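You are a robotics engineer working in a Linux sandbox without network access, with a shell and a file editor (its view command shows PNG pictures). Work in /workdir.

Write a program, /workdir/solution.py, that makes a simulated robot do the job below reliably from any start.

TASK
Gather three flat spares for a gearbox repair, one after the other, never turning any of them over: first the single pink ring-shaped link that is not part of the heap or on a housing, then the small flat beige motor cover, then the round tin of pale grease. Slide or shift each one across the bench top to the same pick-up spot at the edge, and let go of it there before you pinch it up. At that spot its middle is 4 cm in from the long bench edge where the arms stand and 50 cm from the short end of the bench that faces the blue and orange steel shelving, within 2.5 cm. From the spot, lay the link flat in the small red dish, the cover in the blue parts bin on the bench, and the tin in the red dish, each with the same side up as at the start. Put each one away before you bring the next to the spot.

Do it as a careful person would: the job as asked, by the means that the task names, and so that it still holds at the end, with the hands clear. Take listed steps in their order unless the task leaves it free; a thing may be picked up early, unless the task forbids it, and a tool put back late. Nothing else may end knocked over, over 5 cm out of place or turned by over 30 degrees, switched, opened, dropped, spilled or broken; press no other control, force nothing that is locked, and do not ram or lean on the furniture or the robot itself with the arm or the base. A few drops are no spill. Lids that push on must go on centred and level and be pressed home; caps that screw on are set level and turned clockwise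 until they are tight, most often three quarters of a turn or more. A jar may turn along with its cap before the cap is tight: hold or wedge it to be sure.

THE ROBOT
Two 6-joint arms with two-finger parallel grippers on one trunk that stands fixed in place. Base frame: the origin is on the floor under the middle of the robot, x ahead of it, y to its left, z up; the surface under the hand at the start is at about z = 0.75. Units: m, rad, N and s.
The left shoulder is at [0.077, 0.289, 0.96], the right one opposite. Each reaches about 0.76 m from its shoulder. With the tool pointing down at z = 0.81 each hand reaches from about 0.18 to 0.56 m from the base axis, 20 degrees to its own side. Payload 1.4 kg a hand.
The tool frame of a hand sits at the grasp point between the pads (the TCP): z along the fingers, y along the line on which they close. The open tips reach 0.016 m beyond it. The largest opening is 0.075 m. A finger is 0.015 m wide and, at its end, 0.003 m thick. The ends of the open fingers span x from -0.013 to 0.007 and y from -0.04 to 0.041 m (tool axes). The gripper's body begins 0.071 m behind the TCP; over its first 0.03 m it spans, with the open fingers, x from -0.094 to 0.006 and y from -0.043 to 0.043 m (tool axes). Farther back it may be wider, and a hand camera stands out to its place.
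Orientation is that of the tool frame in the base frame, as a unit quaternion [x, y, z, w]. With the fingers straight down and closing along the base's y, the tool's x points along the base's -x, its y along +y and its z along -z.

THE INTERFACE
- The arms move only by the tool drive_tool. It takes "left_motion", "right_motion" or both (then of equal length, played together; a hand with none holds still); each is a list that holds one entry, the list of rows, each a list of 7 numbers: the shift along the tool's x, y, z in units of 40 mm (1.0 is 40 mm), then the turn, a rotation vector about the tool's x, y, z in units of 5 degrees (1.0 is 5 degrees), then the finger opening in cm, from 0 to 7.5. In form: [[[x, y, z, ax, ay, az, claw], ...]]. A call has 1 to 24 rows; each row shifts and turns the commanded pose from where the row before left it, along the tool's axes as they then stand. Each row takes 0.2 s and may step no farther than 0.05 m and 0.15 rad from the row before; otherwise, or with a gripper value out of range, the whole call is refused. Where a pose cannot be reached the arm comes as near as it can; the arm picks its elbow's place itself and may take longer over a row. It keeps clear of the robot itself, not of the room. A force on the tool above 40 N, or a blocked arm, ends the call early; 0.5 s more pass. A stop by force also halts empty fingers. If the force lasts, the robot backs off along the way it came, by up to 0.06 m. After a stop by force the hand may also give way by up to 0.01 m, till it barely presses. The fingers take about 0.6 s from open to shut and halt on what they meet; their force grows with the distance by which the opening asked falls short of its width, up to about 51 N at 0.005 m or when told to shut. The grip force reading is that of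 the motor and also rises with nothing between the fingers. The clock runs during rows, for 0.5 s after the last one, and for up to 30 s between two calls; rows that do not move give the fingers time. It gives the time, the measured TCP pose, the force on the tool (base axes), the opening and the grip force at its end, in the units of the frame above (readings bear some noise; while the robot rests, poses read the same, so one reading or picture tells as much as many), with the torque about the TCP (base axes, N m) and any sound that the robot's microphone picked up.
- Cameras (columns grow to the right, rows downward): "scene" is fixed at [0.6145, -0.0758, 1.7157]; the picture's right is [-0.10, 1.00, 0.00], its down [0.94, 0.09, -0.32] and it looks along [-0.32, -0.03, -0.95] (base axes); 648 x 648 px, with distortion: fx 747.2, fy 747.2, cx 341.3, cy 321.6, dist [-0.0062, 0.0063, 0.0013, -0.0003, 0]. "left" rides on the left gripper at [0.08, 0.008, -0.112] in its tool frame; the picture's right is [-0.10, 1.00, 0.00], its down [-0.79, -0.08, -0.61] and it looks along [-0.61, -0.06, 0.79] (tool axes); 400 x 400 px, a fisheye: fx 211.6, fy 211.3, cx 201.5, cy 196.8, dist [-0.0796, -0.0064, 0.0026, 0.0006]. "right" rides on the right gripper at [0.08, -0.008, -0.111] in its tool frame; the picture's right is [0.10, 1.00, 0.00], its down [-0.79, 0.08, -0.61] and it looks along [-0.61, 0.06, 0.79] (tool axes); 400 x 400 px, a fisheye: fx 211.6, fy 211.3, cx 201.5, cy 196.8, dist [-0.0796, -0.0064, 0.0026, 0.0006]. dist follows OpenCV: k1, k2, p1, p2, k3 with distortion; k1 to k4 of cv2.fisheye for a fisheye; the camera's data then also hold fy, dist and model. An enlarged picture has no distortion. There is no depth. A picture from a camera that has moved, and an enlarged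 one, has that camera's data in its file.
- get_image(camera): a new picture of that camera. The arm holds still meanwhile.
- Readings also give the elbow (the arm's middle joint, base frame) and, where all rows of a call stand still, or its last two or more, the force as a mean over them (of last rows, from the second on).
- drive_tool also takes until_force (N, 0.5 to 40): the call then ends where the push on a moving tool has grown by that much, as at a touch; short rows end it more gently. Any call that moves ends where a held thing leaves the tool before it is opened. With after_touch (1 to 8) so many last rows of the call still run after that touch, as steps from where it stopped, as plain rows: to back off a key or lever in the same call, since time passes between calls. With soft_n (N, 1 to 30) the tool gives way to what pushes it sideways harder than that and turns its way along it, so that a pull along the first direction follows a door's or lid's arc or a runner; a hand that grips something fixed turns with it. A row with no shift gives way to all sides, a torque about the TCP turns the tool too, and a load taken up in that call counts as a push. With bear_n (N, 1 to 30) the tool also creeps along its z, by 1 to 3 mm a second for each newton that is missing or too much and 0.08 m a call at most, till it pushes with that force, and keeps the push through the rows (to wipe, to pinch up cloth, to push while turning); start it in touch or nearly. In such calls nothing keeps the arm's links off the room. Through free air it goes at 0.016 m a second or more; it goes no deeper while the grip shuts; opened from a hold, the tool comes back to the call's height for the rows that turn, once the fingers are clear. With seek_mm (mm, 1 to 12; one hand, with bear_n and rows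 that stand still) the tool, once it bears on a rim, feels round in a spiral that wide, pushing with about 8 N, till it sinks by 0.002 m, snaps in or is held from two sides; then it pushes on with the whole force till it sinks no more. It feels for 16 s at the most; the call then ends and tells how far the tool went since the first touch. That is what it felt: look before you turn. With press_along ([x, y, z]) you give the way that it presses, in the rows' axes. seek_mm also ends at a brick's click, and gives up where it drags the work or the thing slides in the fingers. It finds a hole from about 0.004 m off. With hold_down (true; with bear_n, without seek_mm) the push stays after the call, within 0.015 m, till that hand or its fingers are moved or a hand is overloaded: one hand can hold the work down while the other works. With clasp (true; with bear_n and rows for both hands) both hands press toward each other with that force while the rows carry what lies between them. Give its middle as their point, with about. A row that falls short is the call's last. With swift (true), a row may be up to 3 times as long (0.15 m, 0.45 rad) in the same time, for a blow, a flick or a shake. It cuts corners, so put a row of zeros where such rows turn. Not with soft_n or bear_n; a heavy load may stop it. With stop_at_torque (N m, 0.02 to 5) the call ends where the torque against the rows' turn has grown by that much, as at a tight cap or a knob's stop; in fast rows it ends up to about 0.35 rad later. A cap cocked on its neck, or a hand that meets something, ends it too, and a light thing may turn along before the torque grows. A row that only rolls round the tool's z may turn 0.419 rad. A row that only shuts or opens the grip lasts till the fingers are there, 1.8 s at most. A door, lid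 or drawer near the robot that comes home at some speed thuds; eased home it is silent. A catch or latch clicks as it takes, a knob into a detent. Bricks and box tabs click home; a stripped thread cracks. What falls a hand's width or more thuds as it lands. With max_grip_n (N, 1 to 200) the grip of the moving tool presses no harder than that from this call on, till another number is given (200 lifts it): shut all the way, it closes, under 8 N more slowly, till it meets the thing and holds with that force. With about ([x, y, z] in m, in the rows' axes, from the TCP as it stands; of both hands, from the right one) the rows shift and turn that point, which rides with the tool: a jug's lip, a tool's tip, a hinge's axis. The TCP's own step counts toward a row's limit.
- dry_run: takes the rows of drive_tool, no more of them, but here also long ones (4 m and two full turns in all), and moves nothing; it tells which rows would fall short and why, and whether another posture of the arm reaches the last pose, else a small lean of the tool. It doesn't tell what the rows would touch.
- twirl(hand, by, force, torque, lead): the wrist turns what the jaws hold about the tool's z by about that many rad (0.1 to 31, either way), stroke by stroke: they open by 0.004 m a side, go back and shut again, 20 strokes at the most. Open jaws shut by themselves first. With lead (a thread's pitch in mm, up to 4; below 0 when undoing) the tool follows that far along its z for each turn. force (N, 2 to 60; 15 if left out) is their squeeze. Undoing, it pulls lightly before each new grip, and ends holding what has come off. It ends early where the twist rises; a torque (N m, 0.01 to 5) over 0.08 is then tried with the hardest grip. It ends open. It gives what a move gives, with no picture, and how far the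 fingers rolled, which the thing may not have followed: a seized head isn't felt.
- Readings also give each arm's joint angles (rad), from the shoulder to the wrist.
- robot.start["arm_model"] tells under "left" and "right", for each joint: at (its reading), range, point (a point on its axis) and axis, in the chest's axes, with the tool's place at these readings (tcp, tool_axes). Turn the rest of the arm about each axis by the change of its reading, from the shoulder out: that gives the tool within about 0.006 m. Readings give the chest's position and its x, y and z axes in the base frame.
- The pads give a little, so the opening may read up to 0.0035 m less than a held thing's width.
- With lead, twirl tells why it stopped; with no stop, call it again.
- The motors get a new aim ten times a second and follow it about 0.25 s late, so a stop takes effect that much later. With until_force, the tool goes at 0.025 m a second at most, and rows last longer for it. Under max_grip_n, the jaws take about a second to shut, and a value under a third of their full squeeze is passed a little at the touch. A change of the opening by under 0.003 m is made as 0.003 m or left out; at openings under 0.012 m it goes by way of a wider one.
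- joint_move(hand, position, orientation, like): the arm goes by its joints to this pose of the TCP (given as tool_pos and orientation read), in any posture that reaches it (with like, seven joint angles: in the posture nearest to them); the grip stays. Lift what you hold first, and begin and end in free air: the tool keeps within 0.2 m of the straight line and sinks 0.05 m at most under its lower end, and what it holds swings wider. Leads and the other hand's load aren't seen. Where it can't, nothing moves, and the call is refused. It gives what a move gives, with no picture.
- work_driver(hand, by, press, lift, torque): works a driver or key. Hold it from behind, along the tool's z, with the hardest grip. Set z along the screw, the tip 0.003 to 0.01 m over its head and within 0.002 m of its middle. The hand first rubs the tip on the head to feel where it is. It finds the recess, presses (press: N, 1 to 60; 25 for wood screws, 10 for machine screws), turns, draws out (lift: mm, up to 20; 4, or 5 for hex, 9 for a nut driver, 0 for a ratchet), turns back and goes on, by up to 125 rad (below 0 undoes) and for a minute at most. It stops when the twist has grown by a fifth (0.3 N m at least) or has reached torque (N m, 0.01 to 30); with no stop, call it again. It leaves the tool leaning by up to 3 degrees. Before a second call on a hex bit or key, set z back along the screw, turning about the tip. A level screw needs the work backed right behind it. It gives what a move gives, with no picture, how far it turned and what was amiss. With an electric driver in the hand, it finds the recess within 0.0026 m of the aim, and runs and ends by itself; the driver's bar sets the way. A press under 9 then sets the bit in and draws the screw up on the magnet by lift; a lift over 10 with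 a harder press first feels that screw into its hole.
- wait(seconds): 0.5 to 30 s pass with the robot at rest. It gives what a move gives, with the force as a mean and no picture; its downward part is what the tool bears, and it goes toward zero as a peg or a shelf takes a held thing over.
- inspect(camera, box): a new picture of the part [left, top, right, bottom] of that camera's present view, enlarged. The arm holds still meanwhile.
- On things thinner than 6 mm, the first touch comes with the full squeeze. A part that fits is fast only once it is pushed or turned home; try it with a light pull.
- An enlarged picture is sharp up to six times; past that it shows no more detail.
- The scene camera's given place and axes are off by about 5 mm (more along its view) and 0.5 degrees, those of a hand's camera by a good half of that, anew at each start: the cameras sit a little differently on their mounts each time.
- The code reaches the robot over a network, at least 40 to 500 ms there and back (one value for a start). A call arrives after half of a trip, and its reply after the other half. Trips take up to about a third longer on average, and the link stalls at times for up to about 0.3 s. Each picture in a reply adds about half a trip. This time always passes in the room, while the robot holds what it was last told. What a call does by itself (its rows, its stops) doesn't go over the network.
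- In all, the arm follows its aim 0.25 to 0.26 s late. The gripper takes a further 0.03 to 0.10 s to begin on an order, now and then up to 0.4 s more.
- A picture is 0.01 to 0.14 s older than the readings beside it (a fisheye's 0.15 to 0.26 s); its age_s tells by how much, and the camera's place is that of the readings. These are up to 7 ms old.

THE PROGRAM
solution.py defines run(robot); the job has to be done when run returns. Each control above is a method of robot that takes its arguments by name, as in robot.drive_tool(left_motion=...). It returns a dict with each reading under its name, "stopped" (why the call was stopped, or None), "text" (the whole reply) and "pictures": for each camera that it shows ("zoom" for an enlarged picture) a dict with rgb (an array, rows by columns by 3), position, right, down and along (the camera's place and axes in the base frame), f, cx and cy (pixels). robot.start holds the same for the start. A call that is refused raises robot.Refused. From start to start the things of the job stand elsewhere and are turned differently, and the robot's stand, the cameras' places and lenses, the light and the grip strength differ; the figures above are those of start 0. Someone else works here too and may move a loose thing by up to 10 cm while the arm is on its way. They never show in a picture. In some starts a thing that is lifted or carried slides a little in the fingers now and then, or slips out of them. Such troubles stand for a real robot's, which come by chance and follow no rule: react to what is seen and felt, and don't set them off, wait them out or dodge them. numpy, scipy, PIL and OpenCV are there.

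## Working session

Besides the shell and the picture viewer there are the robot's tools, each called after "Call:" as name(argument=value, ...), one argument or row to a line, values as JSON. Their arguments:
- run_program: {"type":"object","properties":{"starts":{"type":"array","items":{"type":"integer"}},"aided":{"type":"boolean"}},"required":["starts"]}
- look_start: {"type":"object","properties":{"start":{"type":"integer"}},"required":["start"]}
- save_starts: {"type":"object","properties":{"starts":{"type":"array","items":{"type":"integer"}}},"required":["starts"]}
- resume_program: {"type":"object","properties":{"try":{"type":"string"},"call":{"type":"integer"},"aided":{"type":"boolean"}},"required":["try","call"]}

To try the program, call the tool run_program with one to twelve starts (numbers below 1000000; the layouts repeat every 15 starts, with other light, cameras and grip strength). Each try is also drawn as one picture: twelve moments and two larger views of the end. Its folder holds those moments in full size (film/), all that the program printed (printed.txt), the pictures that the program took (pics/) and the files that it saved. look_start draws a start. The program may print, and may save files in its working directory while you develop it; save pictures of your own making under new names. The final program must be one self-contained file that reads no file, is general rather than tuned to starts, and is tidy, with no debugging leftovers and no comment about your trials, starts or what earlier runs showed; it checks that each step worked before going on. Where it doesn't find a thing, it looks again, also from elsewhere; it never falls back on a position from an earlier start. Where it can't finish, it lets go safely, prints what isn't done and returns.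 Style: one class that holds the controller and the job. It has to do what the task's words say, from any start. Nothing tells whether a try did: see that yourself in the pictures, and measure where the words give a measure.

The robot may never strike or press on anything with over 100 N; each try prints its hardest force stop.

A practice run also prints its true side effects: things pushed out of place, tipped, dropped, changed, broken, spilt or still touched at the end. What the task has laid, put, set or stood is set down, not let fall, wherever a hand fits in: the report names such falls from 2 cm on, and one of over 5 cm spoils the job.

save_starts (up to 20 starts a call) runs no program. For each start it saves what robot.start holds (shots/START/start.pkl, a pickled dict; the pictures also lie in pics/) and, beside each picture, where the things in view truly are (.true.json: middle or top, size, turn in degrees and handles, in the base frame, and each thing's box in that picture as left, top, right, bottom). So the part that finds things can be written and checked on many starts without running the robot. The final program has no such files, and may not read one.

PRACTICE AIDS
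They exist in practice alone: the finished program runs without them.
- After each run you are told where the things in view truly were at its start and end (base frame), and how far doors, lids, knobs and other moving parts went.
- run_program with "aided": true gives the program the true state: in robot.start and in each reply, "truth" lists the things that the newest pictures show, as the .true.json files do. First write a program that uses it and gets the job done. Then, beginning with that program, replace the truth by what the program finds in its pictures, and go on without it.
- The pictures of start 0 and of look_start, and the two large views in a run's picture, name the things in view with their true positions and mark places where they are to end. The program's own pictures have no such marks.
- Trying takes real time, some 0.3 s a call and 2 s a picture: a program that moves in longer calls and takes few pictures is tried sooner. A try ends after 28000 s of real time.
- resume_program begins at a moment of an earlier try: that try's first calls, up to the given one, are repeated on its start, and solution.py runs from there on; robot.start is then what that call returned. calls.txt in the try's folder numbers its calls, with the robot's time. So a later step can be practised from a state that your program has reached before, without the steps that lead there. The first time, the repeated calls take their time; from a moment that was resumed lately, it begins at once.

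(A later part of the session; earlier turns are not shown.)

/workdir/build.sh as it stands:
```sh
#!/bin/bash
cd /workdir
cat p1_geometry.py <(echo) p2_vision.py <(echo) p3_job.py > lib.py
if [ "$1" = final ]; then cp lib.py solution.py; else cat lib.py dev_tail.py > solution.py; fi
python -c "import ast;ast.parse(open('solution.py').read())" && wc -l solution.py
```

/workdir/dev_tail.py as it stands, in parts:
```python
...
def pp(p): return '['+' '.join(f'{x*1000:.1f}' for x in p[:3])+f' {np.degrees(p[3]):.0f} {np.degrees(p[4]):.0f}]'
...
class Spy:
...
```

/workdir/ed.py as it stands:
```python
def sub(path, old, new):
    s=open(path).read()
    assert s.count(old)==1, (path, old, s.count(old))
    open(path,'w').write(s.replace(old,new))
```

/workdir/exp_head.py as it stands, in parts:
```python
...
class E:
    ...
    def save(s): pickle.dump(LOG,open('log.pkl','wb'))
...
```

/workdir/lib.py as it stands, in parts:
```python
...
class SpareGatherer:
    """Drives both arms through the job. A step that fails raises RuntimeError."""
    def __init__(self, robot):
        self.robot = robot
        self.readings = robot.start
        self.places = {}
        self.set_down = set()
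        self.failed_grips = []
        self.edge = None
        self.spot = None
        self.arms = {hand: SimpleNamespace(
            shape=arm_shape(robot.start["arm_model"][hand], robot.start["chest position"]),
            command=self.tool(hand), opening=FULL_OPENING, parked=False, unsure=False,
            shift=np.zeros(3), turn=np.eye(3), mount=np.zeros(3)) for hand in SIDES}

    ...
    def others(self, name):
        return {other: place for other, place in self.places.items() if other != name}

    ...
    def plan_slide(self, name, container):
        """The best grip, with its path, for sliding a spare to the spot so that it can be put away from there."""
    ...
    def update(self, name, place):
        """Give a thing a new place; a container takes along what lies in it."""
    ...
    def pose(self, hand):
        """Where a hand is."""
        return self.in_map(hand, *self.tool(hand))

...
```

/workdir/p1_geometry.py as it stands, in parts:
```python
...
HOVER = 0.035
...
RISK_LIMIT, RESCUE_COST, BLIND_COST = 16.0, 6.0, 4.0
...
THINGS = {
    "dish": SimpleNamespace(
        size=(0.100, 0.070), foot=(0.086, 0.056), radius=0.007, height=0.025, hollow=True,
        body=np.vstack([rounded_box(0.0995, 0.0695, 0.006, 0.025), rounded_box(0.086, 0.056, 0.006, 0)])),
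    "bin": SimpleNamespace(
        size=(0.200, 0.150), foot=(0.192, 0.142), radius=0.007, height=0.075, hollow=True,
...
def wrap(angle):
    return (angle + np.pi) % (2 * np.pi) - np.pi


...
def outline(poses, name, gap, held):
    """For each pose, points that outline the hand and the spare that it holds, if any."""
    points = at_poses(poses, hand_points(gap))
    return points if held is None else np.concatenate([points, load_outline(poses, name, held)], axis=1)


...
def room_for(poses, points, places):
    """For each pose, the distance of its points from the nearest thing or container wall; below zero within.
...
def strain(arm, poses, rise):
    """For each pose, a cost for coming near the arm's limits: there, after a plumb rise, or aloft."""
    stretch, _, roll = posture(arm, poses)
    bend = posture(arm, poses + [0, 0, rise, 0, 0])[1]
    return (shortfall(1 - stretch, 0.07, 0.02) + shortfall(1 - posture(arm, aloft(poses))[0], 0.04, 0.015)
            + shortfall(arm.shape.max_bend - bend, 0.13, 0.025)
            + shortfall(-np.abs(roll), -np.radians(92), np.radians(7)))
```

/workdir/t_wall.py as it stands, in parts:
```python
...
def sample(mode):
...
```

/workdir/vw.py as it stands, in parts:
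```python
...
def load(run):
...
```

```bash
cd /workdir && python -c "
from PIL import Image
a=Image.open('runs/031_start183/pics/004_scene.png').convert('RGB'); b=Image.open('runs/031_start183/pics/005_zoom.png').convert('RGB')
import glob
print(sorted(glob.glob('runs/031_start183/pics/00*png')), a.size,b.size)
c=Image.open(sorted(glob.glob('runs/031_start183/pics/00*_zoom.png'))[1]).convert('RGB')
W=Image.new('RGB',(a.width+c.width,max(a.height,c.height))); W.paste(a,(0,0)); W.paste(c,(a.width,0)); W.save('/tmp/v.png')"
```

```text
['runs/031_start183/pics/000_left.png', 'runs/031_start183/pics/000_right.png', 'runs/031_start183/pics/000_scene.png', 'runs/031_start183/pics/004_scene.png', 'runs/031_start183/pics/005_zoom.png', 'runs/031_start183/pics/006_zoom.png', 'runs/031_start183/pics/007_zoom.png', 'runs/031_start183/pics/008_zoom.png', 'runs/031_start183/pics/009_zoom.png'] (648, 648) (648, 648)
```

View /tmp/v.png

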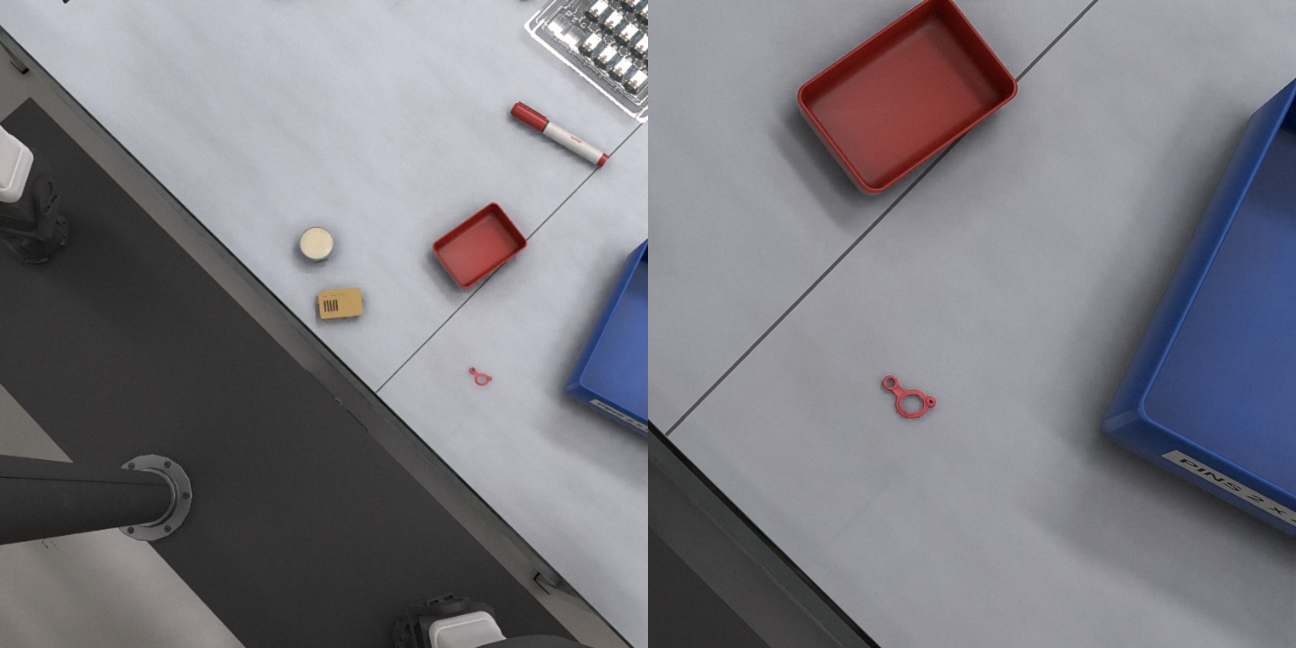

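```bash
cd /workdir && grep -n "plan_slide\|!!\|STOP\|stopped" runs/031_start181/dev.txt | cut -c1-220; for s in 186 190; do echo; grep -n "plan_slide\|!!" runs/031_start$s/dev.txt | cut -c1-200; done; cat runs/031_start18[16]/printed.txt runs/031_start190/printed.txt
```

```text
46:   plan_slide right [442.5 -83.0 753.1 -45 34] cost 11.1 path [349.6 -147.5 753.1 23 34] [285.1 -54.6 753.1 90 34] (1.7s)
141:    105 t134 r n2 [308.0 -81.2 760.5 78 32] lag [22.7 -22.8 4.3] g0.0/0 F [0 0 0] stopped in row 2 (right hand): the force on the tool passed its limit at 40 N (the readings are from after the stop); the commanded po
143:  !! slide_to_spot the right hand stopped (stopped in row 2 (right hand): the force on the tool passed its limit at 40 N (the readings are from after the stop); the commanded pose is now the measured one)
158:   plan_slide right [431.0 -107.3 752.6 131 -28] cost 17.1 path [367.5 -165.5 752.6 131 -28] [348.5 -146.9 752.6 146 -28] (5.1s)
216:   plan_slide right [350.0 -145.2 752.6 -14 28] cost 9.2 path [384.0 -106.9 752.6 -4 28] [285.1 -55.7 752.6 91 28] (1.7s)
280:   plan_slide right [358.7 -141.5 752.6 137 -28] cost 8.6 path [353.5 -144.3 752.6 137 -28] [348.3 -147.1 752.6 137 -28] (1.0s)
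339:   plan_slide right [352.3 -146.0 753.1 -26 34] cost 10.4 path [386.0 -107.4 753.1 -13 34] [285.9 -55.4 753.1 109 34] (2.2s)
389:    276 t378 r n2 [304.3 -62.2 754.5 97 33] lag [19.5 -11.6 12.6] g0.0/0 F [0 0 1] stopped in row 2 (right hand): the force on the tool passed its limit at 40 N (the readings are from after the stop); the commanded p
391:  !! slide_to_spot the right hand stopped (stopped in row 2 (right hand): the force on the tool passed its limit at 40 N (the readings are from after the stop); the commanded pose is now the measured one)
406:   plan_slide right [303.1 -75.0 752.6 89 -28] cost 7.9 path [325.3 -113.5 752.6 112 -28] [347.6 -151.9 752.6 134 -28] (1.0s)

46:   plan_slide left [478.8 50.2 753.1 -32 34] cost 12.7 path [414.5 21.9 753.1 -32 34] [350.2 -6.3 753.1 -32 34] (1.2s)
101:   plan_slide right [348.8 -1.8 752.6 -64 -28] cost 12.1 path [375.4 -46.0 752.6 -64 -28] [402.0 -90.3 752.6 -64 -28] (1.0s)
150:   plan_slide left [358.4 -27.4 752.6 -107 28] cost 12.2 path [351.0 -18.1 752.6 -107 28] [343.6 -8.9 752.6 -107 28] (1.2s)
208:   plan_slide right [336.2 -0.7 752.6 -21 -28] cost 11.3 path [367.5 -46.0 752.6 -36 -28] [398.8 -91.4 752.6 -51 -28] (1.2s)
258:   plan_slide left [404.9 -98.0 753.1 -43 34] cost 13.0 path [375.6 -53.5 753.1 -43 34] [346.4 -9.0 753.1 -43 34] (1.4s)
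309:   plan_slide right [339.1 -2.3 752.6 -29 -28] cost 10.0 path [368.4 -47.0 752.6 -37 -28] [397.7 -91.7 752.6 -44 -28] (1.2s)
317:   plan_slide right [343.8 -5.8 752.6 -48 -28] cost 10.9 path [373.7 -47.3 752.6 -56 -28] [403.5 -88.9 752.6 -63 -28] (1.3s)
327:   plan_slide right [347.6 -8.0 752.6 147 -28] cost 9.7 path [376.5 -54.0 752.6 139 -28] [405.3 -99.9 752.6 132 -28] (1.0s)

46:   plan_slide left [343.6 -183.2 753.1 -46 34] cost 10.5 path [292.6 -152.6 753.1 -76 34] [241.6 -122.0 753.1 -106 34] (1.7s)
112:   plan_slide right [235.9 -115.0 752.6 38 -28] cost 7.9 path [272.8 -160.2 752.6 83 -28] [309.7 -205.4 752.6 128 -28] (1.4s)
167:   plan_slide right [301.3 -192.8 752.6 56 28] cost 11.7 path [272.5 -149.8 752.6 86 28] [243.7 -106.8 752.6 116 28] (1.8s)
246:   plan_slide right [280.9 -139.8 752.6 23 -28] cost 7.9 path [292.4 -173.0 752.6 45 -28] [304.0 -206.2 752.6 68 -28] (1.3s)
297:   plan_slide right [307.9 -197.7 753.1 57 34] cost 13.0 path [275.0 -151.5 753.1 87 34] [242.0 -105.4 753.1 117 34] (1.5s)
359:  !! pinch the fingers do not come down round it
360:  !! slide_to_spot the fingers do not come down round it
374:   plan_slide right [304.4 -203.7 752.6 71 -28] cost 8.2 path [305.8 -205.0 752.6 86 -28] [307.1 -206.4 752.6 101 -28] (1.1s)
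34 the right hand stopped (stopped in row 2 (right hand): the f 151 tilt 0 | -28 ok 3 tilt 0 | 28 ok 110 tilt 0 | -28 ok 4 tilt 0 | 34 the right hand stopped (stopped in row 2 (right hand): the f 25 tilt 0 | -28 ok 3 tilt 0 | 34 ok 7 tilt 0 | -28 ok 85 tilt 0 | 28 ok 4 tilt 0 | -28 ok 2 tilt 0 | 34 ok 1 tilt 0 | -28 ok 70 tilt 0 | 34 ok 7 tilt 0 | -28 ok 11 tilt 0 | 28 ok 46 tilt 0 | -28 ok 2 tilt 0 | 34 the fingers do not come down round it 104 tilt 0 | -28 ok 3 tilt 0 | 
```

```bash
cd /workdir && cat t_wall2.py; cat t_plan.py | head -50; diff p1_v1.py p1_geometry.py; diff p3_v1.py p3_job.py
```

```text
"""planner's choice when a spare lies near a wall"""
import sys
from t_wall import *
R=[]
for it in range(N):
    i,j,n,c,o,r=sample(mode)
    if n=='tin' or r>.03: continue
    g=j.plan_slide(n,c)
    if g is None: print(i,n,o,f'{r*1000:.0f} NO PLAN',pp(j.places[n])); R.append(1); continue
    room=room_for(g.pose[None],outline(g.pose[None],n,g.opening,None),j.others(n))[0]
    R.append(room<0.001)
    if room<0.002 or g.blind or g.opening!=THINGS[n].openings[0] or g.pose[4]>THINGS[n].max_leans[0]: print(i,n,o,f'{r*1000:.0f}',g.hand,pp(g.pose),f'skew {np.degrees(wrap(2*(g.pose[3]-j.places[n][3]-THINGS[n].twist))/2):.0f} room {room*1000:.0f} cost {g.cost:.1f} strain {strain(j.arms[g.hand],g.pose[None],HOVER)[0]:.1f}','BLIND' if g.blind else '',flush=True)
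print(len(R),sum(R))
from lib import *
import pickle, json, sys, time
NAME={'crank link':'link','motor cover':'cover','grease tin':'tin','reject dish':'dish','pin bin':'bin'}
def pp(p): return '['+' '.join(f'{x*1000:.0f}' for x in p[:2])+f' {np.degrees(p[3]):.0f} {np.degrees(p[4]):.0f}]'
def layout(i):
    s=pickle.load(open(f'shots/{i}/start.pkl','rb')); T={}
    for k in range(i%15,60,15):
      for c in('scene','left','right'):
        for t in json.load(open(f'shots/{k}/pics/000_{c}.true.json'))['things']:
            if 'centre' in t and t['name'] in NAME:
                n=NAME[t['name']]; T[n]=np.array([*t['centre'][:2],.75,np.radians(t['yaw']+{'link':16,'bin':90}.get(n,0)),1])
            if 'strip' in t['name']: ex,ey=t['top'][0]-.135,t['top'][1]-.85
    j=SpareGatherer(SimpleNamespace(start=s)); j.places={n:T[n] for n in THINGS}
    j.edge=np.array([[ex,-.3,.75],[ex,.3,.75]]); j.spot=np.array([ex+.04,ey+.5,.75])
    return j
if __name__=='__main__':
  for i in range(int(sys.argv[1]),int(sys.argv[2])):
    j=layout(i); print(i,'spot',j.spot[:2],{n:pp(p) for n,p in j.places.items() if n in('dish','bin')})
    for n,c in ORDER:
        t=time.time(); g=j.plan_slide(n,c)
        if g is None: print('  ',n,'NO PLAN',pp(j.places[n])); continue
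        t1=time.time()-t
        j.places[n]=under_hand(g.path[-1],g.held); g2=j.plan_transfer(n,c,j.places[n],{}); r=j.plan_release(n,c,g2)
        g2.pose=g2.pose; j.pose=lambda h,p=g2.pose:p; path=j.plan_carry(n,g2,raised(r.pose,THINGS[c].height+CARRY_ROOM-FLOOR_THICKNESS))
        sh=load_outline(path,n,g2.held)*[1,1,0]+[0,0,BENCH_Z]; clear=room_for(path,sh,{o:p for o,p in j.others(n).items() if container_at(p,j.places)!=c}).min()
        print(f'      carry len {np.linalg.norm(np.diff(path[:,:2],axis=0),axis=1).sum()*1000:.0f} vs {distance(path[0],path[-1])*1000:.0f} clear {clear*1000:.0f} strain {strain(j.arms[g2.hand],path,0).max():.1f} z {path[:,2].max()*1000:.0f}')
        room=room_for(r.pose[None],outline(r.pose[None],n,THINGS[n].size[1]+RELEASE_PLAY,g2.held),j.others(n))[0]
        room0=room_for(g.pose[None],outline(g.pose[None],n,THINGS[n].opening,None),j.others(n))[0]
        j.places[n]=under_hand(r.pose,g2.held); loc=in_hand(j.places[c],j.places[n])
        print(f'   {n:5s} {g.hand[0]} {pp(g.pose)} r{room0*1000:.0f} {pp(g.path[0])} {pp(g.path[1])} c{g.cost:.1f} {t1:.1f}s | {g2.hand[0]} {pp(g2.pose)} {pp(r.pose)} c{g2.cost:.1f} room {room*1000:.1f} st {posture(j.arms[g2.hand],r.pose[None])[0][0]:.2f} at {loc[0]*1000:.0f},{loc[1]*1000:.0f}')
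35a36
> SIGHT_LINE = np.linspace([0, 0, 0.003], [-0.078, 0, 0.128], 25)
52a54
> STEEP_LEANS = np.radians([-20, 17, 22, 28])
54c56
< SKEWS = np.radians([0, -11, 11, -22, 22])
---
> SLIGHT_SKEWS, WIDE_SKEWS = np.radians([0, -11, 11, -22, 22]), np.radians([-45, 45, -68, 68, 90])
58c60
< RISK_LIMIT = 16.0
---
> RISK_LIMIT, RESCUE_COST, BLIND_COST = 16.0, 6.0, 4.0
83a86,87
> # rescue (opening, turns, leans) gets a spare out of a tight place: the link is hooked by the low corner of the
> # shut fingertips in its ring, and the cover is pinched far askew or lengthwise.
96c100
<         leans=LEANS[:-1]),
---
>         leans=LEANS[:-1], rescue=(0.0, YAWS, STEEP_LEANS)),
101c105
<         leans=LEANS),
---
>         leans=LEANS, rescue=(0.074, np.r_[WIDE_SKEWS, WIDE_SKEWS + np.pi], LEANS)),
106c110
<         leans=LEANS),
---
>         leans=LEANS, rescue=None),
144a149,153
> def at_poses(poses, points):
>     """For each pose, where points that are given in the hand's axes lie in the map."""
>     return poses[:, None, :3] + points @ hand_axes(poses).transpose(0, 2, 1)
> 
> 
181c190
<     return poses[:, None, :3] + put(foot, held) @ hand_axes(poses * [1, 1, 1, 1, 0]).transpose(0, 2, 1)
---
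>     return at_poses(poses * [1, 1, 1, 1, 0], put(foot, held))
186c195
<     points = poses[:, None, :3] + hand_points(gap) @ hand_axes(poses).transpose(0, 2, 1)
---
>     points = at_poses(poses, hand_points(gap))
58,59c58
<                     self.slide_to_spot(name, container)
<                     slid = True
---
>                     slid = self.slide_to_spot(name, container)
69c68
<         """Pinch a spare, slide it over the bench to the spot, and let go of it."""
---
>         """Slide a spare over the bench to the spot and let go of it; tells whether its turn was under control."""
80c79
<             self.check_hold(hand, name)
---
>             self.check_hold(name, grip)
85c84,86
<         self.release(hand, SLIDE_PLAY)
---
>         if not grip.hooks:
>             self.release(hand, SLIDE_PLAY)
>         return grip.opening == THINGS[name].opening
97c98
<             self.check_hold(hand, name)
---
>             self.check_hold(name, grip)
99c100
<             if self.holds(hand, name):
---
>             if self.holds(name, grip):
127,128c128,129
<             self.travel(grip.hand, raised(grip.pose, HOVER), THINGS[name].opening)
<             if not self.note(self.look_round(grip.hand)[0], name):
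---
>             self.travel(grip.hand, raised(grip.pose, HOVER), grip.opening)
>             if not (self.note(self.look_round(grip.hand)[0], name) or grip.blind):
146c147,148
<             if not self.note(self.hand_view(hand), name) or has_moved(name, before, self.places[name], 0.009):
---
>             there = grip.blind or grip.hooks or self.note(self.hand_view(hand), name)
>             if not there or has_moved(name, before, self.places[name], 0.009):
152c154
<                 self.check_hold(hand, name)
---
>                 self.check_hold(name, grip)
164c166
<             self.check_hold(hand, name)
---
>             self.check_hold(name, grip)
168,169c170,171
<     def holds(self, hand, name):
<         return -0.006 < self.gap(hand) - THINGS[name].size[1] < 0.005
---
>     def holds(self, name, grip):
>         return grip.hooks or THINGS[name].size[1] - 0.006 < self.gap(grip.hand) < grip.opening - 0.007
171,172c173,174
<     def check_hold(self, hand, name):
<         if not self.holds(hand, name):
---
>     def check_hold(self, name, grip):
>         if not self.holds(name, grip):
220,221c222,233
<     def grips(self, name, place, skews=(0,)):
<         """The ways to pinch a spare, square to its sides or a little askew; the best first, failed ones later."""
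---
>     def grips(self, name, place, sliding=False):
>         """The ways to take hold of a spare, the best first; for sliding, they need not be square to its sides."""
>         thing, grips = THINGS[name], []
>         for skew in SLIGHT_SKEWS if sliding and name != "tin" else (0,):
>             turns = YAWS if name == "tin" else (skew, skew + np.pi)
>             grips += self.rate_grips(name, place, thing.opening, turns, thing.leans, 10 * skew ** 2)
>         if sliding and thing.rescue and distance(place, self.spot) > 0.03:
>             grips += self.rate_grips(name, place, *thing.rescue, RESCUE_COST)
>         return sorted(grips, key=lambda grip: grip.cost)
> 
>     def rate_grips(self, name, place, opening, turns, leans, base_cost):
>         """The feasible grips of either hand at each turn and lean; failed ones and blind ones cost more."""
223,227c235,237
<         turns = itertools.product(YAWS, (0,)) if name == "tin" else itertools.product((0, np.pi), skews)
<         turn, skew, lean = np.array([(*way, lean) for way in turns for lean in thing.leans]).T
<         yaws = wrap(place[3] + place[4] * thing.twist + turn + skew)
<         poses = np.array([pinch_pose(name, place, *way) for way in zip(yaws, lean)])
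<         grips = []
---
>         yaws = wrap(place[3] + place[4] * thing.twist + np.array(turns))
>         poses = np.array([pinch_pose(name, place, yaw, lean) for yaw in yaws for lean in leans])
>         blinds = room_for(poses, at_poses(poses, SIGHT_LINE), self.others(name)) < 0.003
229,230c239,240
<             risks = self.risks(hand, poses, name, thing.opening)
<             costs = risks + 10 * skew ** 2 + thing.lean_cost * lean ** 2
---
>             risks = self.risks(hand, poses, name, opening)
>             costs = base_cost + risks + BLIND_COST * blinds + thing.lean_cost * poses[:, 4] ** 2
232c242
<                 if failed.hand == hand:
---
>                 if failed.hand == hand and failed.opening == opening:
234,236c244,247
<             grips += [SimpleNamespace(hand=hand, pose=pose, held=in_hand(pose, place), cost=cost)
<                       for pose, risk, cost in zip(poses, risks, costs) if risk < RISK_LIMIT]
<         return sorted(grips, key=lambda grip: grip.cost)
---
>             for pose, risk, blind, cost in zip(poses, risks, blinds, costs):
>                 if risk < RISK_LIMIT:
>                     yield SimpleNamespace(hand=hand, pose=pose, held=in_hand(pose, place), opening=opening,
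>                                           hooks=opening == 0, blind=blind, cost=cost)
243c254
<         room = room_for(poses, outline(poses, name, thing.opening, None), self.others(name))
---
>         room = room_for(poses, outline(poses, name, grip.opening, None), self.others(name))
288c299
<         for grip in self.grips(name, place, SKEWS):
---
>         for grip in self.grips(name, place, sliding=True):
290c301
<             risks = self.risks(grip.hand, ends, name, THINGS[name].opening, grip.held)
---
>             risks = self.risks(grip.hand, ends, name, grip.opening, grip.held)
296a308
>             gap = max(grip.opening - SLIDE_PLAY, 0)
298c310
<                 grip.pose, end, lambda poses: self.risks(grip.hand, poses, name, THINGS[name].size[1], grip.held))
---
>                 grip.pose, end, lambda poses: self.risks(grip.hand, poses, name, gap, grip.held))
```

```bash
cd /workdir && sed -n '1p;128,143p;378,391p' runs/031_start181/dev.txt | cut -c1-200; cat t_wall.py
```

```text
start  |link [449.0 -81.0 752.0] y90 t0 |spot [300.0 -50.0] |cover [390.0 -49.0 756.0] y-35 t0 |tin [322.0 156.0 760.0] y157 t0 |bin [535.0 -210.0 787.0] y101 t0 |dish [488.0 -8.0 762.0] y-75 t0
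    94 t121 r n2 [360.8 -140.2 757.5 15 36] lag [7.8 6.6 2.8] g0.0/38 F [ 3  3 -3]  
    95 get_image right 
   align right cover,edge d [4.2 -0.3 -2.3] shift [-12.4 -7.0 0.9] turn [-3.3  2.   1.1]
    96 t123 r n3 [351.5 -148.4 755.4 22 36] lag [8.8 5.7 2.2] g0.0/38 F [ 5  3 -5]  
    97 t125 r n2 [345.4 -143.8 755.8 30 35] lag [9.9 -0.8 1.7] g0.0/38 F [ 4  0 -3]  
    98 t126 r n2 [339.7 -134.9 755.6 37 35] lag [11.4 -8.8 0.7] g0.0/39 F [ 2 -3  0]  
    99 t127 r n2 [328.7 -119.1 755.9 45 34] lag [7.6 -9.4 -0.7] g0.0/39 F [ 0 -3 -2]  
    100 t128 r n2 [317.2 -104.3 756.9 52 34] lag [3.2 -4.8 -1.0] g0.0/38 F [ 0 -1 -2]  
    101 get_image right 
   align right cover,edge d [3.4 -1.9 2.8] shift [-8.9 -8.9 3.6] turn [-3.5  2.1  0.7]
    102 t131 r n2 [312.3 -94.7 759.7 60 34] lag [1.6 -3.3 3.2] g0.0/39 F [-3 -4  2]  
    103 t132 r n2 [311.4 -92.0 759.2 67 34] lag [6.5 -9.4 7.1] g0.0/39 F [-6 -9 14]  
    104 t133 r n2 [308.7 -86.5 759.0 74 32] lag [15.7 -17.8 5.7] g0.0/39 F [ -3 -11  14]  
    105 t134 r n2 [308.0 -81.2 760.5 78 32] lag [22.7 -22.8 4.3] g0.0/0 F [0 0 0] stopped in row 2 (right hand): the force on the tool passed its limit at 40 N (the readings are from after the stop); 
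    106 wait 1 
  !! slide_to_spot the right hand stopped (stopped in row 2 (right hand): the force on the tool passed its limit at 40 N (the readings are from after the stop); the commanded pose is now the measured 
   align right cover,tin,edge d [0.5 3.3 -2.3] shift [-7.3 -4.6 -1.3] turn [-3.5 -0.9  0.7]
    267 t367 r n2 [346.9 -81.4 754.0 41 37] lag [11.9 4.0 6.6] g0.0/0 F [-1 -1  2]   |link [361.0 -88.0 752.0] y135 t0
    268 t368 r n2 [337.8 -79.3 754.6 48 36] lag [9.1 5.5 5.8] g0.0/0 F [ 4  4 -2]   |link [351.0 -84.0 752.0] y136 t0
    269 t369 r n2 [332.8 -78.1 755.0 56 36] lag [10.3 4.9 5.3] g0.0/0 F [1 2 0]   |link [346.0 -84.0 752.0] y141 t0
    270 t370 r n2 [325.1 -76.0 755.0 64 36] lag [8.9 3.1 4.2] g0.0/0 F [ 0  1 -2]   |link [340.0 -80.0 752.0] y141 t0
    271 t372 r n2 [319.6 -73.2 755.3 71 35] lag [9.7 0.8 3.9] g0.0/0 F [ 0  1 -1]   |link [336.0 -80.0 752.0] y142 t0
    272 get_image right  |link [336.0 -79.0 752.0] y142 t0
   align right cover,edge d [0.0 0.8 -1.5] shift [-7.3 -3.8 -2.7] turn [-3.3 -1.6  0.9]
    273 t374 r n2 [305.9 -69.5 754.2 78 34] lag [2.2 -1.2 3.6] g0.0/0 F [-1 -1  0]   |link [323.0 -76.0 752.0] y149 t0
    274 t375 r n2 [305.1 -66.1 754.0 86 34] lag [3.0 -3.2 8.8] g0.0/0 F [-3 -4  7]   |link [321.0 -73.0 752.0] y150 t0
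    275 t376 r n2 [304.1 -64.8 754.0 92 33] lag [9.0 -7.0 13.2] g0.0/1 F [ 0 -6 11]  
    276 t378 r n2 [304.3 -62.2 754.5 97 33] lag [19.5 -11.6 12.6] g0.0/0 F [0 0 1] stopped in row 2 (right hand): the force on the tool passed its limit at 40 N (the readings are from after the stop);
    277 wait 1 
  !! slide_to_spot the right hand stopped (stopped in row 2 (right hand): the force on the tool passed its limit at 40 N (the readings are from after the stop); the commanded pose is now the measured 
"""which grips have room when a spare lies near a wall"""
from t_plan import *
rng=np.random.default_rng(int(sys.argv[1])); N=int(sys.argv[2]); mode=sys.argv[3]
def sample(mode):
    while True:
        i=rng.integers(15); j=J[i]; j.places=dict(P[i]); k=rng.integers(3); n,c=ORDER[k]
        for o,h in ORDER[:k]: j.places[o]=j.places[h]+[0,0,.004,0,0]+np.r_[heading(j.places[h][3])*.022,0,np.pi/2,0]
        if mode=='moved':
            p=j.places[n]+np.r_[rng.uniform(.05,.1)*heading(rng.uniform(-np.pi,np.pi)),0,rng.normal(0,.15),0]; lo,hi=.012,.05
        else:
            s=rng.uniform(.3,1); p=np.r_[j.spot[:2]*(1-s)+s*j.places[c][:2]+rng.normal(0,.03,2),.75,rng.uniform(-3.14,3.14),1]; lo,hi=-.003,.03
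        foot=load_outline(np.r_[p[:4],0][None],n,np.array([0,0,0,0,1.]))[0]
        rooms={o:room_for(p[None],foot[None],{o:q})[0] for o,q in j.others(n).items()}; o=min(rooms,key=rooms.get)
        cnt[0]+=rooms[o]>lo and foot[:,0].min()>j.edge[0,0] and not container_at(p,j.places)
        if foot[:,0].min()>j.edge[0,0] and lo<rooms[o]<hi-1e-6 and not container_at(p,j.places): j.places[n]=p; return i,j,n,c,o,rooms[o]
J=[layout(i) for i in range(15)]; P=[dict(j.places) for j in J]; cnt=[0]
def best(j,n,skews,leans,wide):
    th=THINGS[n]; p=j.places[n]; out=-1
    for sk in skews:
        gap=th.opening if abs(sk)<30 else wide
        poses=np.array([pinch_pose(n,p,wrap(p[3]+th.twist+t+np.radians(sk)),np.radians(l)) for t in (YAWS if n=='tin' else (0,np.pi)) for l in leans])
        room=room_for(poses,outline(poses,n,gap,None),j.others(n))
        for h in SIDES:
            ok=strain(j.arms[h],poses,HOVER)<9
            if ok.any(): out=max(out,room[ok].max())
        if n=='tin': break
    return out*1000
if __name__=='__main__':
  R=[]
  for it in range(N):
    i,j,n,c,o,r=sample(mode); L=[-20,-10,0,6,12,17,22]+([28] if n!='link' else []); w={'link':.046,'cover':.074,'tin':.056}[n]
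    a=best(j,n,(0,-11,11,-22,22),L,w); b=max(a,best(j,n,(45,-45,68,-68,90),L,w)); c2=max(a,best(j,n,(0,-11,11,-22,22),[28,35],w)); d=max(b,c2,best(j,n,(45,-45,68,-68,90),[28,35],w))
    R.append((n,o,r*1000,a,b,c2,d))
  print('share of all valid placements',N/cnt[0])
  for n in('link','cover','tin'):
    for o in('bin','dish','cover','tin'):
      for lo,hi in((-3,5),(5,12),(12,20),(20,50)):
        x=np.array([r[3:] for r in R if r[0]==n and r[1]==o and lo<=r[2]<hi])
        if len(x): print(n,'by',o,f'{lo}..{hi} mm n={len(x)} room<2mm: now/+skews/+leans/both',(x<2).sum(axis=0),' room<-3:',(x<-3).sum(axis=0))
```

```bash
cd /workdir && python - <<'E'
from ed import sub
sub('p1_geometry.py','STEEP_LEANS = np.radians([-20, 17, 22, 28])','STEEP_LEANS = np.radians([-28, 22, 28])')
sub('p1_geometry.py','RISK_LIMIT, RESCUE_COST, BLIND_COST = 16.0, 6.0, 4.0','RISK_LIMIT, RESCUE_COST, BLIND_COST = 16.0, 4.0, 4.0')
E
cat > t_wall2.py <<'E'
"""planner's choice when a spare lies near a wall"""
import sys
from t_wall import *
R=[]
for it in range(N):
    i,j,n,c,o,r=sample(mode)
    if r>.03: continue
    g=j.plan_slide(n,c)
    if g is None: print(i,n,o,f'{r*1000:.0f} NO PLAN',pp(j.places[n])); R.append(1); continue
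    room=room_for(g.pose[None],outline(g.pose[None],n,g.opening,None),j.others(n))[0]
    R.append(room<0.001)
    if room<0.002 or g.blind or g.opening!=THINGS[n].opening or g.cost>12: print(i,n,o,f'{r*1000:.0f}',g.hand,pp(g.pose),f'skew {np.degrees(wrap(2*(g.pose[3]-j.places[n][3]-THINGS[n].twist))/2):.0f} room {room*1000:.0f} cost {g.cost:.1f} strain {strain(j.arms[g.hand],g.pose[None],HOVER)[0]:.1f}','BLIND' if g.blind else '','RESCUE' if g.opening!=THINGS[n].opening else '',flush=True)
print(len(R),sum(R),'of',cnt[0],'valid placements')
E
./build.sh dev && (timeout 550 python t_wall2.py 1 200 moved > /tmp/m.txt & timeout 550 python t_wall2.py 2 120 slip > /tmp/s.txt; wait); cat /tmp/m.txt; echo; cat /tmp/s.txt
```

```text
1403 solution.py
11 link bin 26 right [456 -208 122 -28] skew 75 room 31 cost 12.3 strain 0.0  RESCUE
6 link dish 15 left [542 132 -2 17] skew 22 room 6 cost 34.8 strain 0.0  
6 link dish 16 left [540 7 -4 28] skew 0 room 16 cost 13.7 strain 0.0  RESCUE
6 link bin 18 left [517 -28 -43 28] skew -45 room 5 cost 15.8 strain 0.0  RESCUE
9 link bin 19 right [489 -62 136 -28] skew -90 room 21 cost 12.1 strain 0.0  RESCUE
10 link bin 15 right [385 -247 -108 -28] skew -60 room 3 cost 18.2 strain 0.2  RESCUE
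4 link bin 15 right [401 -192 120 -28] skew -90 room 12 cost 12.3 strain 0.0  RESCUE
6 link bin 25 left [558 -12 -32 28] skew -15 room 5 cost 21.4 strain 3.5  RESCUE
12 link bin 26 right [422 -89 14 22] skew 15 room 11 cost 10.3 strain 0.0  RESCUE
6 link dish 15 left [543 3 -34 28] skew -15 room 12 cost 13.7 strain 0.0  RESCUE
6 link bin 23 right [523 -16 19 22] skew 45 room 6 cost 14.0 strain 0.0  RESCUE
10 link bin 24 right [374 -244 -111 -28] skew -90 room 10 cost 13.3 strain 0.8  RESCUE
1 link bin 19 right [514 -98 117 6] skew -11 room 13 cost 10.8 strain 0.5 BLIND 
9 link bin 20 left [515 -1 -76 28] skew 75 room 6 cost 14.4 strain 0.0  RESCUE
2 link bin 20 right [501 -137 120 -28] skew -45 room 20 cost 12.8 strain 0.0  RESCUE
11 link bin 13 right [473 -193 113 -28] skew 60 room 10 cost 12.8 strain 0.0  RESCUE
14 cover tin 16 left [263 91 -76 -20] skew 90 room 6 cost 9.2 strain 0.0  RESCUE
4 link bin 29 right [386 -189 52 22] skew 15 room 7 cost 11.0 strain 0.0  RESCUE
117 0 of 624 valid placements

2 link dish 11 left [501 32 5 22] skew 15 room 14 cost 10.8 strain 0.0  RESCUE
12 cover dish 16 left [391 -56 -13 28] skew 11 room 2 cost 7.6 strain 0.0  
8 link dish 6 right [453 75 31 22] skew -15 room 7 cost 11.1 strain 0.0  RESCUE
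3 link dish 9 right [388 -97 -2 22] skew -15 room 10 cost 10.8 strain 0.0  RESCUE
0 link dish 1 left [428 -8 -105 22] skew -90 room 5 cost 13.6 strain 0.0  RESCUE
5 link dish 6 left [401 90 -106 22] skew -15 room 7 cost 11.6 strain 0.0  RESCUE
3 cover bin 14 right [430 -186 75 -20] skew 68 room 9 cost 7.8 strain 0.0  RESCUE
3 cover bin 10 right [397 -192 95 -20] skew -68 room 9 cost 8.0 strain 0.0  RESCUE
3 link dish 6 left [361 -87 -69 22] skew -15 room 8 cost 11.2 strain 0.0  RESCUE
6 link dish 29 right [533 -2 0 28] skew -15 room 15 cost 13.7 strain 0.0  RESCUE
1 link dish 3 left [434 -9 -66 22] skew -30 room 10 cost 12.0 strain 0.0  RESCUE
14 cover bin 7 right [490 -151 27 28] skew -11 room 2 cost 15.6 strain 0.0  
8 cover bin -2 right [408 -65 139 -20] skew -90 room 18 cost 13.6 strain 0.0 BLIND RESCUE
10 link dish 3 left [402 -64 -76 22] skew 0 room 3 cost 13.9 strain 0.0  RESCUE
6 link dish -1 left [488 58 -79 22] skew -60 room 10 cost 13.1 strain 0.0  RESCUE
2 cover bin 9 right [495 -150 -0 28] skew -68 room 10 cost 5.8 strain 0.0  RESCUE
5 link tin -1 left [346 99 -36 0] skew 11 room 0 cost 16.1 strain 0.0  
13 cover bin 13 right [440 -146 -19 17] skew -68 room 11 cost 5.3 strain 0.0  RESCUE
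6 link cover -2 right [426 60 41 22] skew 0 room 2 cost 16.9 strain 0.0  RESCUE
6 link dish 18 left [561 4 -36 28] skew 15 room 11 cost 14.8 strain 0.9  RESCUE
120 1 of 260 valid placements
```

```bash
cd /workdir && cat dev_tail.py; cat build.sh; grep -n "|link\|!!\|plan_slide" runs/026_start1014/dev.txt | cut -c1-200 | head -20; sed -n 25,32p runs/026_start1014/calls.txt | cut -c1-150
```

```text
# ================= development only =================
import pickle, time, traceback, functools
NAME={'crank link':'link','motor cover':'cover','grease tin':'tin','reject dish':'dish','pin bin':'bin'}
DEV=[]; CALLS=[]; TRUE={}
def say(*a): DEV.append(' '.join(str(x) for x in a))
def mm(v): return '['+' '.join(f'{x*1000:.1f}' for x in v)+']'
def pp(p): return '['+' '.join(f'{x*1000:.1f}' for x in p[:3])+f' {np.degrees(p[3]):.0f} {np.degrees(p[4]):.0f}]'
def pl(p): return '['+' '.join(f'{x*1000:.1f}' for x in p[:3])+f' {np.degrees(wrap(p[3])):.0f} {p[4]:.0f}]'
def truth(r):
    out=''
    for t in r.get('truth') or []:
        if t['name'] in NAME and 'centre' in t:
            n=NAME[t['name']]; v=np.r_[t['centre'],t.get('yaw',0),t.get('tilt',0)]
            if n not in TRUE or np.abs((v-TRUE[n])*[1000,1000,1000,.5,.5]).max()>0.8:
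                out+=f' |{n} {mm(v[:3])} y{v[3]:.0f} t{v[4]:.0f}'; TRUE[n]=v
        if 'strip' in t['name'] and 'spot' not in TRUE:
            TRUE['spot']=np.array([t['top'][0]-.135+.04,t['top'][1]-.85+.5]); out+=f" |spot {mm(TRUE['spot'])}"
    return out
class Spy:
    def __init__(s,robot): s._r=robot; s.start=robot.start; s.Refused=robot.Refused; s.job=None; CALLS.append(('start',{},robot.start)); say('start',truth(robot.start))
    def __getattr__(s,name):
        def call(**kw):
            r=getattr(s._r,name)(**kw); CALLS.append((name,kw,r)); j=s.job
            if name=='drive_tool':
                h='left' if 'left_motion' in kw else 'right'
                p=j.in_map(h,np.array(r[h+'_tool_pos']),Rotation.from_quat(r[h+'_orientation']).as_matrix())
                say(f'    {len(CALLS)-1} t{r["time_s"]:.0f} {h[0]} n{len(kw[h+"_motion"][0])}',pp(p),'lag',mm((p-j.aim(h))[:3]),f'g{r[h+"_finger_gap"]*1000:.1f}/{r[h+"_grasp_force"]:.0f} F',np.round(r[h+'_wrist_force']).astype(int),r['stopped'] or '',*['SHORT '+str(v) for k,v in r.items() if 'out of reach' in k],truth(r))
            else: say(f'    {len(CALLS)-1} {name}',*kw.values(),truth(r))
            return r
        return call
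def traced(name,show):
    f=getattr(SpareGatherer,name)
    @functools.wraps(f)
    def g(self,*a,**k):
        t=time.process_time()
        if show is None: say('==',name,*[x for x in a if isinstance(x,str)])
        try: r=f(self,*a,**k)
        except RuntimeError as e: say('  !!',name,e); raise
        if show: say('  ',name,show(self,r,*a,**k),f'({time.process_time()-t:.1f}s)')
        return r
    setattr(SpareGatherer,name,g)
def rel(j,n): return pl(j.places[n])+(' d'+mm(j.places[n][:2]-TRUE[n][:2]) if n in TRUE else '')
def crashlog(name):
    f=getattr(SpareGatherer,name)
    def g(self,*a,**k):
        try: return f(self,*a,**k)
        except RuntimeError: raise
        except Exception: say(traceback.format_exc()); raise
    setattr(SpareGatherer,name,g)
crashlog('prepare'); crashlog('gather')
for n in ('slide_to_spot','put_away','pinch','carry','release','withdraw','calibrate','locate'): traced(n,None)
traced('plan_slide',lambda j,r,*a: r and f'{r.hand} {pp(r.pose)} cost {r.cost:.1f} path '+' '.join(pp(p) for p in r.path))
traced('hover_over',lambda j,r,*a: f'{r.hand} {pp(r.pose)} cost {r.cost:.1f}')
traced('plan_approach',lambda j,r,n,g: mm((r-g.pose)[:3]))
traced('prepare',lambda j,r: f'spot {mm(j.spot)} edge {mm(j.edge[:,0])} mounts '+' '.join(mm(a.mount) for a in j.arms.values())+' spot err '+(mm(j.spot[:2]-TRUE['spot']-np.mean([j.places[n][:2]-TRUE[n][:2] for n in ('link','cover') if n in TRUE and n in j.places],axis=0)) if 'spot' in TRUE else ''))
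traced('survey',lambda j,r,*a,**k: ' '.join(f'{n}{"" if n in r[1] else "?"}{rel(j,n)}' for n in j.places))
traced('note',lambda j,r,v,n,*a: f'{n} {a} {r} '+(rel(j,n) if r else '')+' cands '+' '.join(f'{b.overlap:.2f}/{b.share:.2f}/{b.score:.2f}' for b in j.candidates(v,n)))
_av=SpareGatherer.aligned_view
def aligned_view(j,h,*a,**k):
    s0=j.arms[h].shift; v=_av(j,h,*a,**k)
    say('   align',h,','.join(v.landmarks),'d',mm(j.arms[h].shift-s0),'shift',mm(j.arms[h].shift),'turn',np.round(Rotation.from_matrix(j.arms[h].turn).as_rotvec(degrees=True),1)); return v
SpareGatherer.aligned_view=aligned_view
VIEWS=[]
_mk=make_view
def make_view(p):
    v=_mk(p); v.call=len(CALLS)-1; return v
_note=SpareGatherer.note
def note(j,v,n,*a):
    VIEWS.append(('note',v.call,n,v.position,v.axes,dict(j.places),dict(TRUE))); return _note(j,v,n,*a)
SpareGatherer.note=note
_fc=fit_camera
def fit_camera(v,pivot,places,edge,spread):
    VIEWS.append(('fit',v.call,(pivot,edge,spread),v.position,v.axes,dict(places),dict(TRUE))); return _fc(v,pivot,places,edge,spread)
_cbt=SpareGatherer.calibrate_by_touch
def cbt(j,h,z): say('   touch',h,f'dz {(j.pose(h)[2]-z)*1000:.1f}'); _cbt(j,h,z)
SpareGatherer.calibrate_by_touch=cbt
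def run(robot):
    spy=Spy(robot); j=SpareGatherer(spy); spy.job=j
    try: j.run()
    except Exception: say(traceback.format_exc()); print(traceback.format_exc()[-600:])
    finally:
        pickle.dump(VIEWS,open('views.pkl','wb'))
        open('dev.txt','w').write('\n'.join(DEV)+'\n')
        pickle.dump([(n,k,{**r,'pictures':{c:{**p,'rgb':None} for c,p in (r.get('pictures') or {}).items()}}) for n,k,r in CALLS],open('log.pkl','wb'))
#!/bin/bash
cd /workdir
cat p1_geometry.py <(echo) p2_vision.py <(echo) p3_job.py > lib.py
if [ "$1" = final ]; then cp lib.py solution.py; else cat lib.py dev_tail.py > solution.py; fi
python -c "import ast;ast.parse(open('solution.py').read())" && wc -l solution.py
1:start  |link [450.0 1.0 752.0] y6 t0 |spot [300.0 0.0] |cover [403.0 184.0 756.0] y95 t0 |tin [396.0 282.0 760.0] y78 t0 |dish [493.0 95.0 762.0] y114 t0
46:   plan_slide right [438.4 9.3 751.1 36 12] cost 5.3 path [362.3 10.8 751.1 44 12] [286.3 12.3 751.1 51 12] (2.3s)
47:    26 t34 r n22 [442.1 8.6 794.4 36 13] lag [3.7 -0.7 8.3] g28.3/0 F [ 0 -1  2]   |link [494.0 -21.0 752.0] y2 t0
48:    27 get_image scene  |link [496.0 -22.0 752.0] y2 t0
56:   plan_slide None (2.1s)
57:  !! hover_over no hand can get at it
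58:  !! slide_to_spot no hand can get at it
66:   plan_slide None (2.0s)
67:  !! hover_over no hand can get at it
68:  !! slide_to_spot no hand can get at it
74:   plan_slide None (1.8s)
75:  !! hover_over no hand can get at it
76:  !! slide_to_spot no hand can get at it
82:   plan_slide None (1.9s)
83:  !! hover_over no hand can get at it
84:  !! slide_to_spot no hand can get at it
90:   plan_slide None (1.8s)
91:  !! hover_over no hand can get at it
92:  !! slide_to_spot no hand can get at it
98:   plan_slide None (1.8s)
25 25.9 s get_image
26 33.6 s drive_tool
27 33.8 s get_image
28 34.2 s inspect
29 34.7 s get_image
30 39.1 s drive_tool
31 43.7 s drive_tool
32 43.9 s get_image
```

```bash
cd /workdir && python - <<'E'
from ed import sub
sub('dev_tail.py',"    spy=Spy(robot); j=SpareGatherer(spy); spy.job=j\n","""    resumed='arm_model' not in robot.start
    if resumed: robot.start.update(RESUME_START)
    spy=Spy(robot); j=SpareGatherer(spy); spy.job=j
    if resumed:
        for a in j.arms.values(): a.unsure=True
""")
import pickle
s=pickle.load(open('shots/14/start.pkl','rb'))
import json, numpy as np
d={k:json.loads(json.dumps(s[k],default=lambda x:np.asarray(x).tolist())) for k in ('arm_model','chest position')}
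open('dev_tail.py','a').write('RESUME_START='+repr(d)+'\n')
E
./build.sh dev
```

```text
1408 solution.py
```

Call:
resume_program(
  try="026_start1014",
  call=28,
  aided=true,
)

```text
start 1014: the program ran to its end; ended at 452 s after 350 calls; force stops 0; side effects: none; picture: runs/032_start1014/film.png
truly, at the start (base frame, m): crank link middle [0.45, 0.001, 0.752], turned 6.0 degrees; bare bench strip top [0.395, 0.35, 0.75], turned 90.0 degrees; reject dish top [0.493, 0.095, 0.754], turned 114.0 degrees; motor cover middle [0.403, 0.184, 0.756], turned 95.0 degrees; pin bin top [0.603, -0.123, 0.754], turned -106.0 degrees; grease tin middle [0.396, 0.282, 0.76], turned 78.0 degrees; reject dish middle [0.493, 0.095, 0.762], turned 114.0 degrees; marker pen middle [0.66, 0.08, 0.759], turned 102.0 degrees; ink pad middle [0.625, -0.375, 0.758], turned 90.0 degrees
truly, at the end (base frame, m): crank link middle [0.488, 0.121, 0.756], turned -6.0 degrees; bare bench strip top [0.395, 0.35, 0.75], turned 90.0 degrees; reject dish top [0.493, 0.095, 0.754], turned 114.0 degrees; motor cover middle [0.554, -0.129, 0.76], turned -14.0 degrees; pin bin top [0.608, -0.127, 0.754], turned -107.0 degrees; grease tin middle [0.497, 0.088, 0.764], turned -91.0 degrees; bare housing middle [0.611, 0.496, 0.761], turned 81.0 degrees
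truly, parts that move: zero key slides from 0 (shut) to 2 (open) mm: -0 at the start, -0 to -0 on the way, -0 at the end; count key slides from 0 (shut) to 2 (open) mm: -0 at the start, -0 to -0 on the way, -0 at the end; contact arm turns from -4 (shut) to 100 (open) degrees: 100 at the start, 100 to 100 on the way, 100 at the end
The link lies in the dish.
The cover lies in the bin.
The tin lies in the dish.
```

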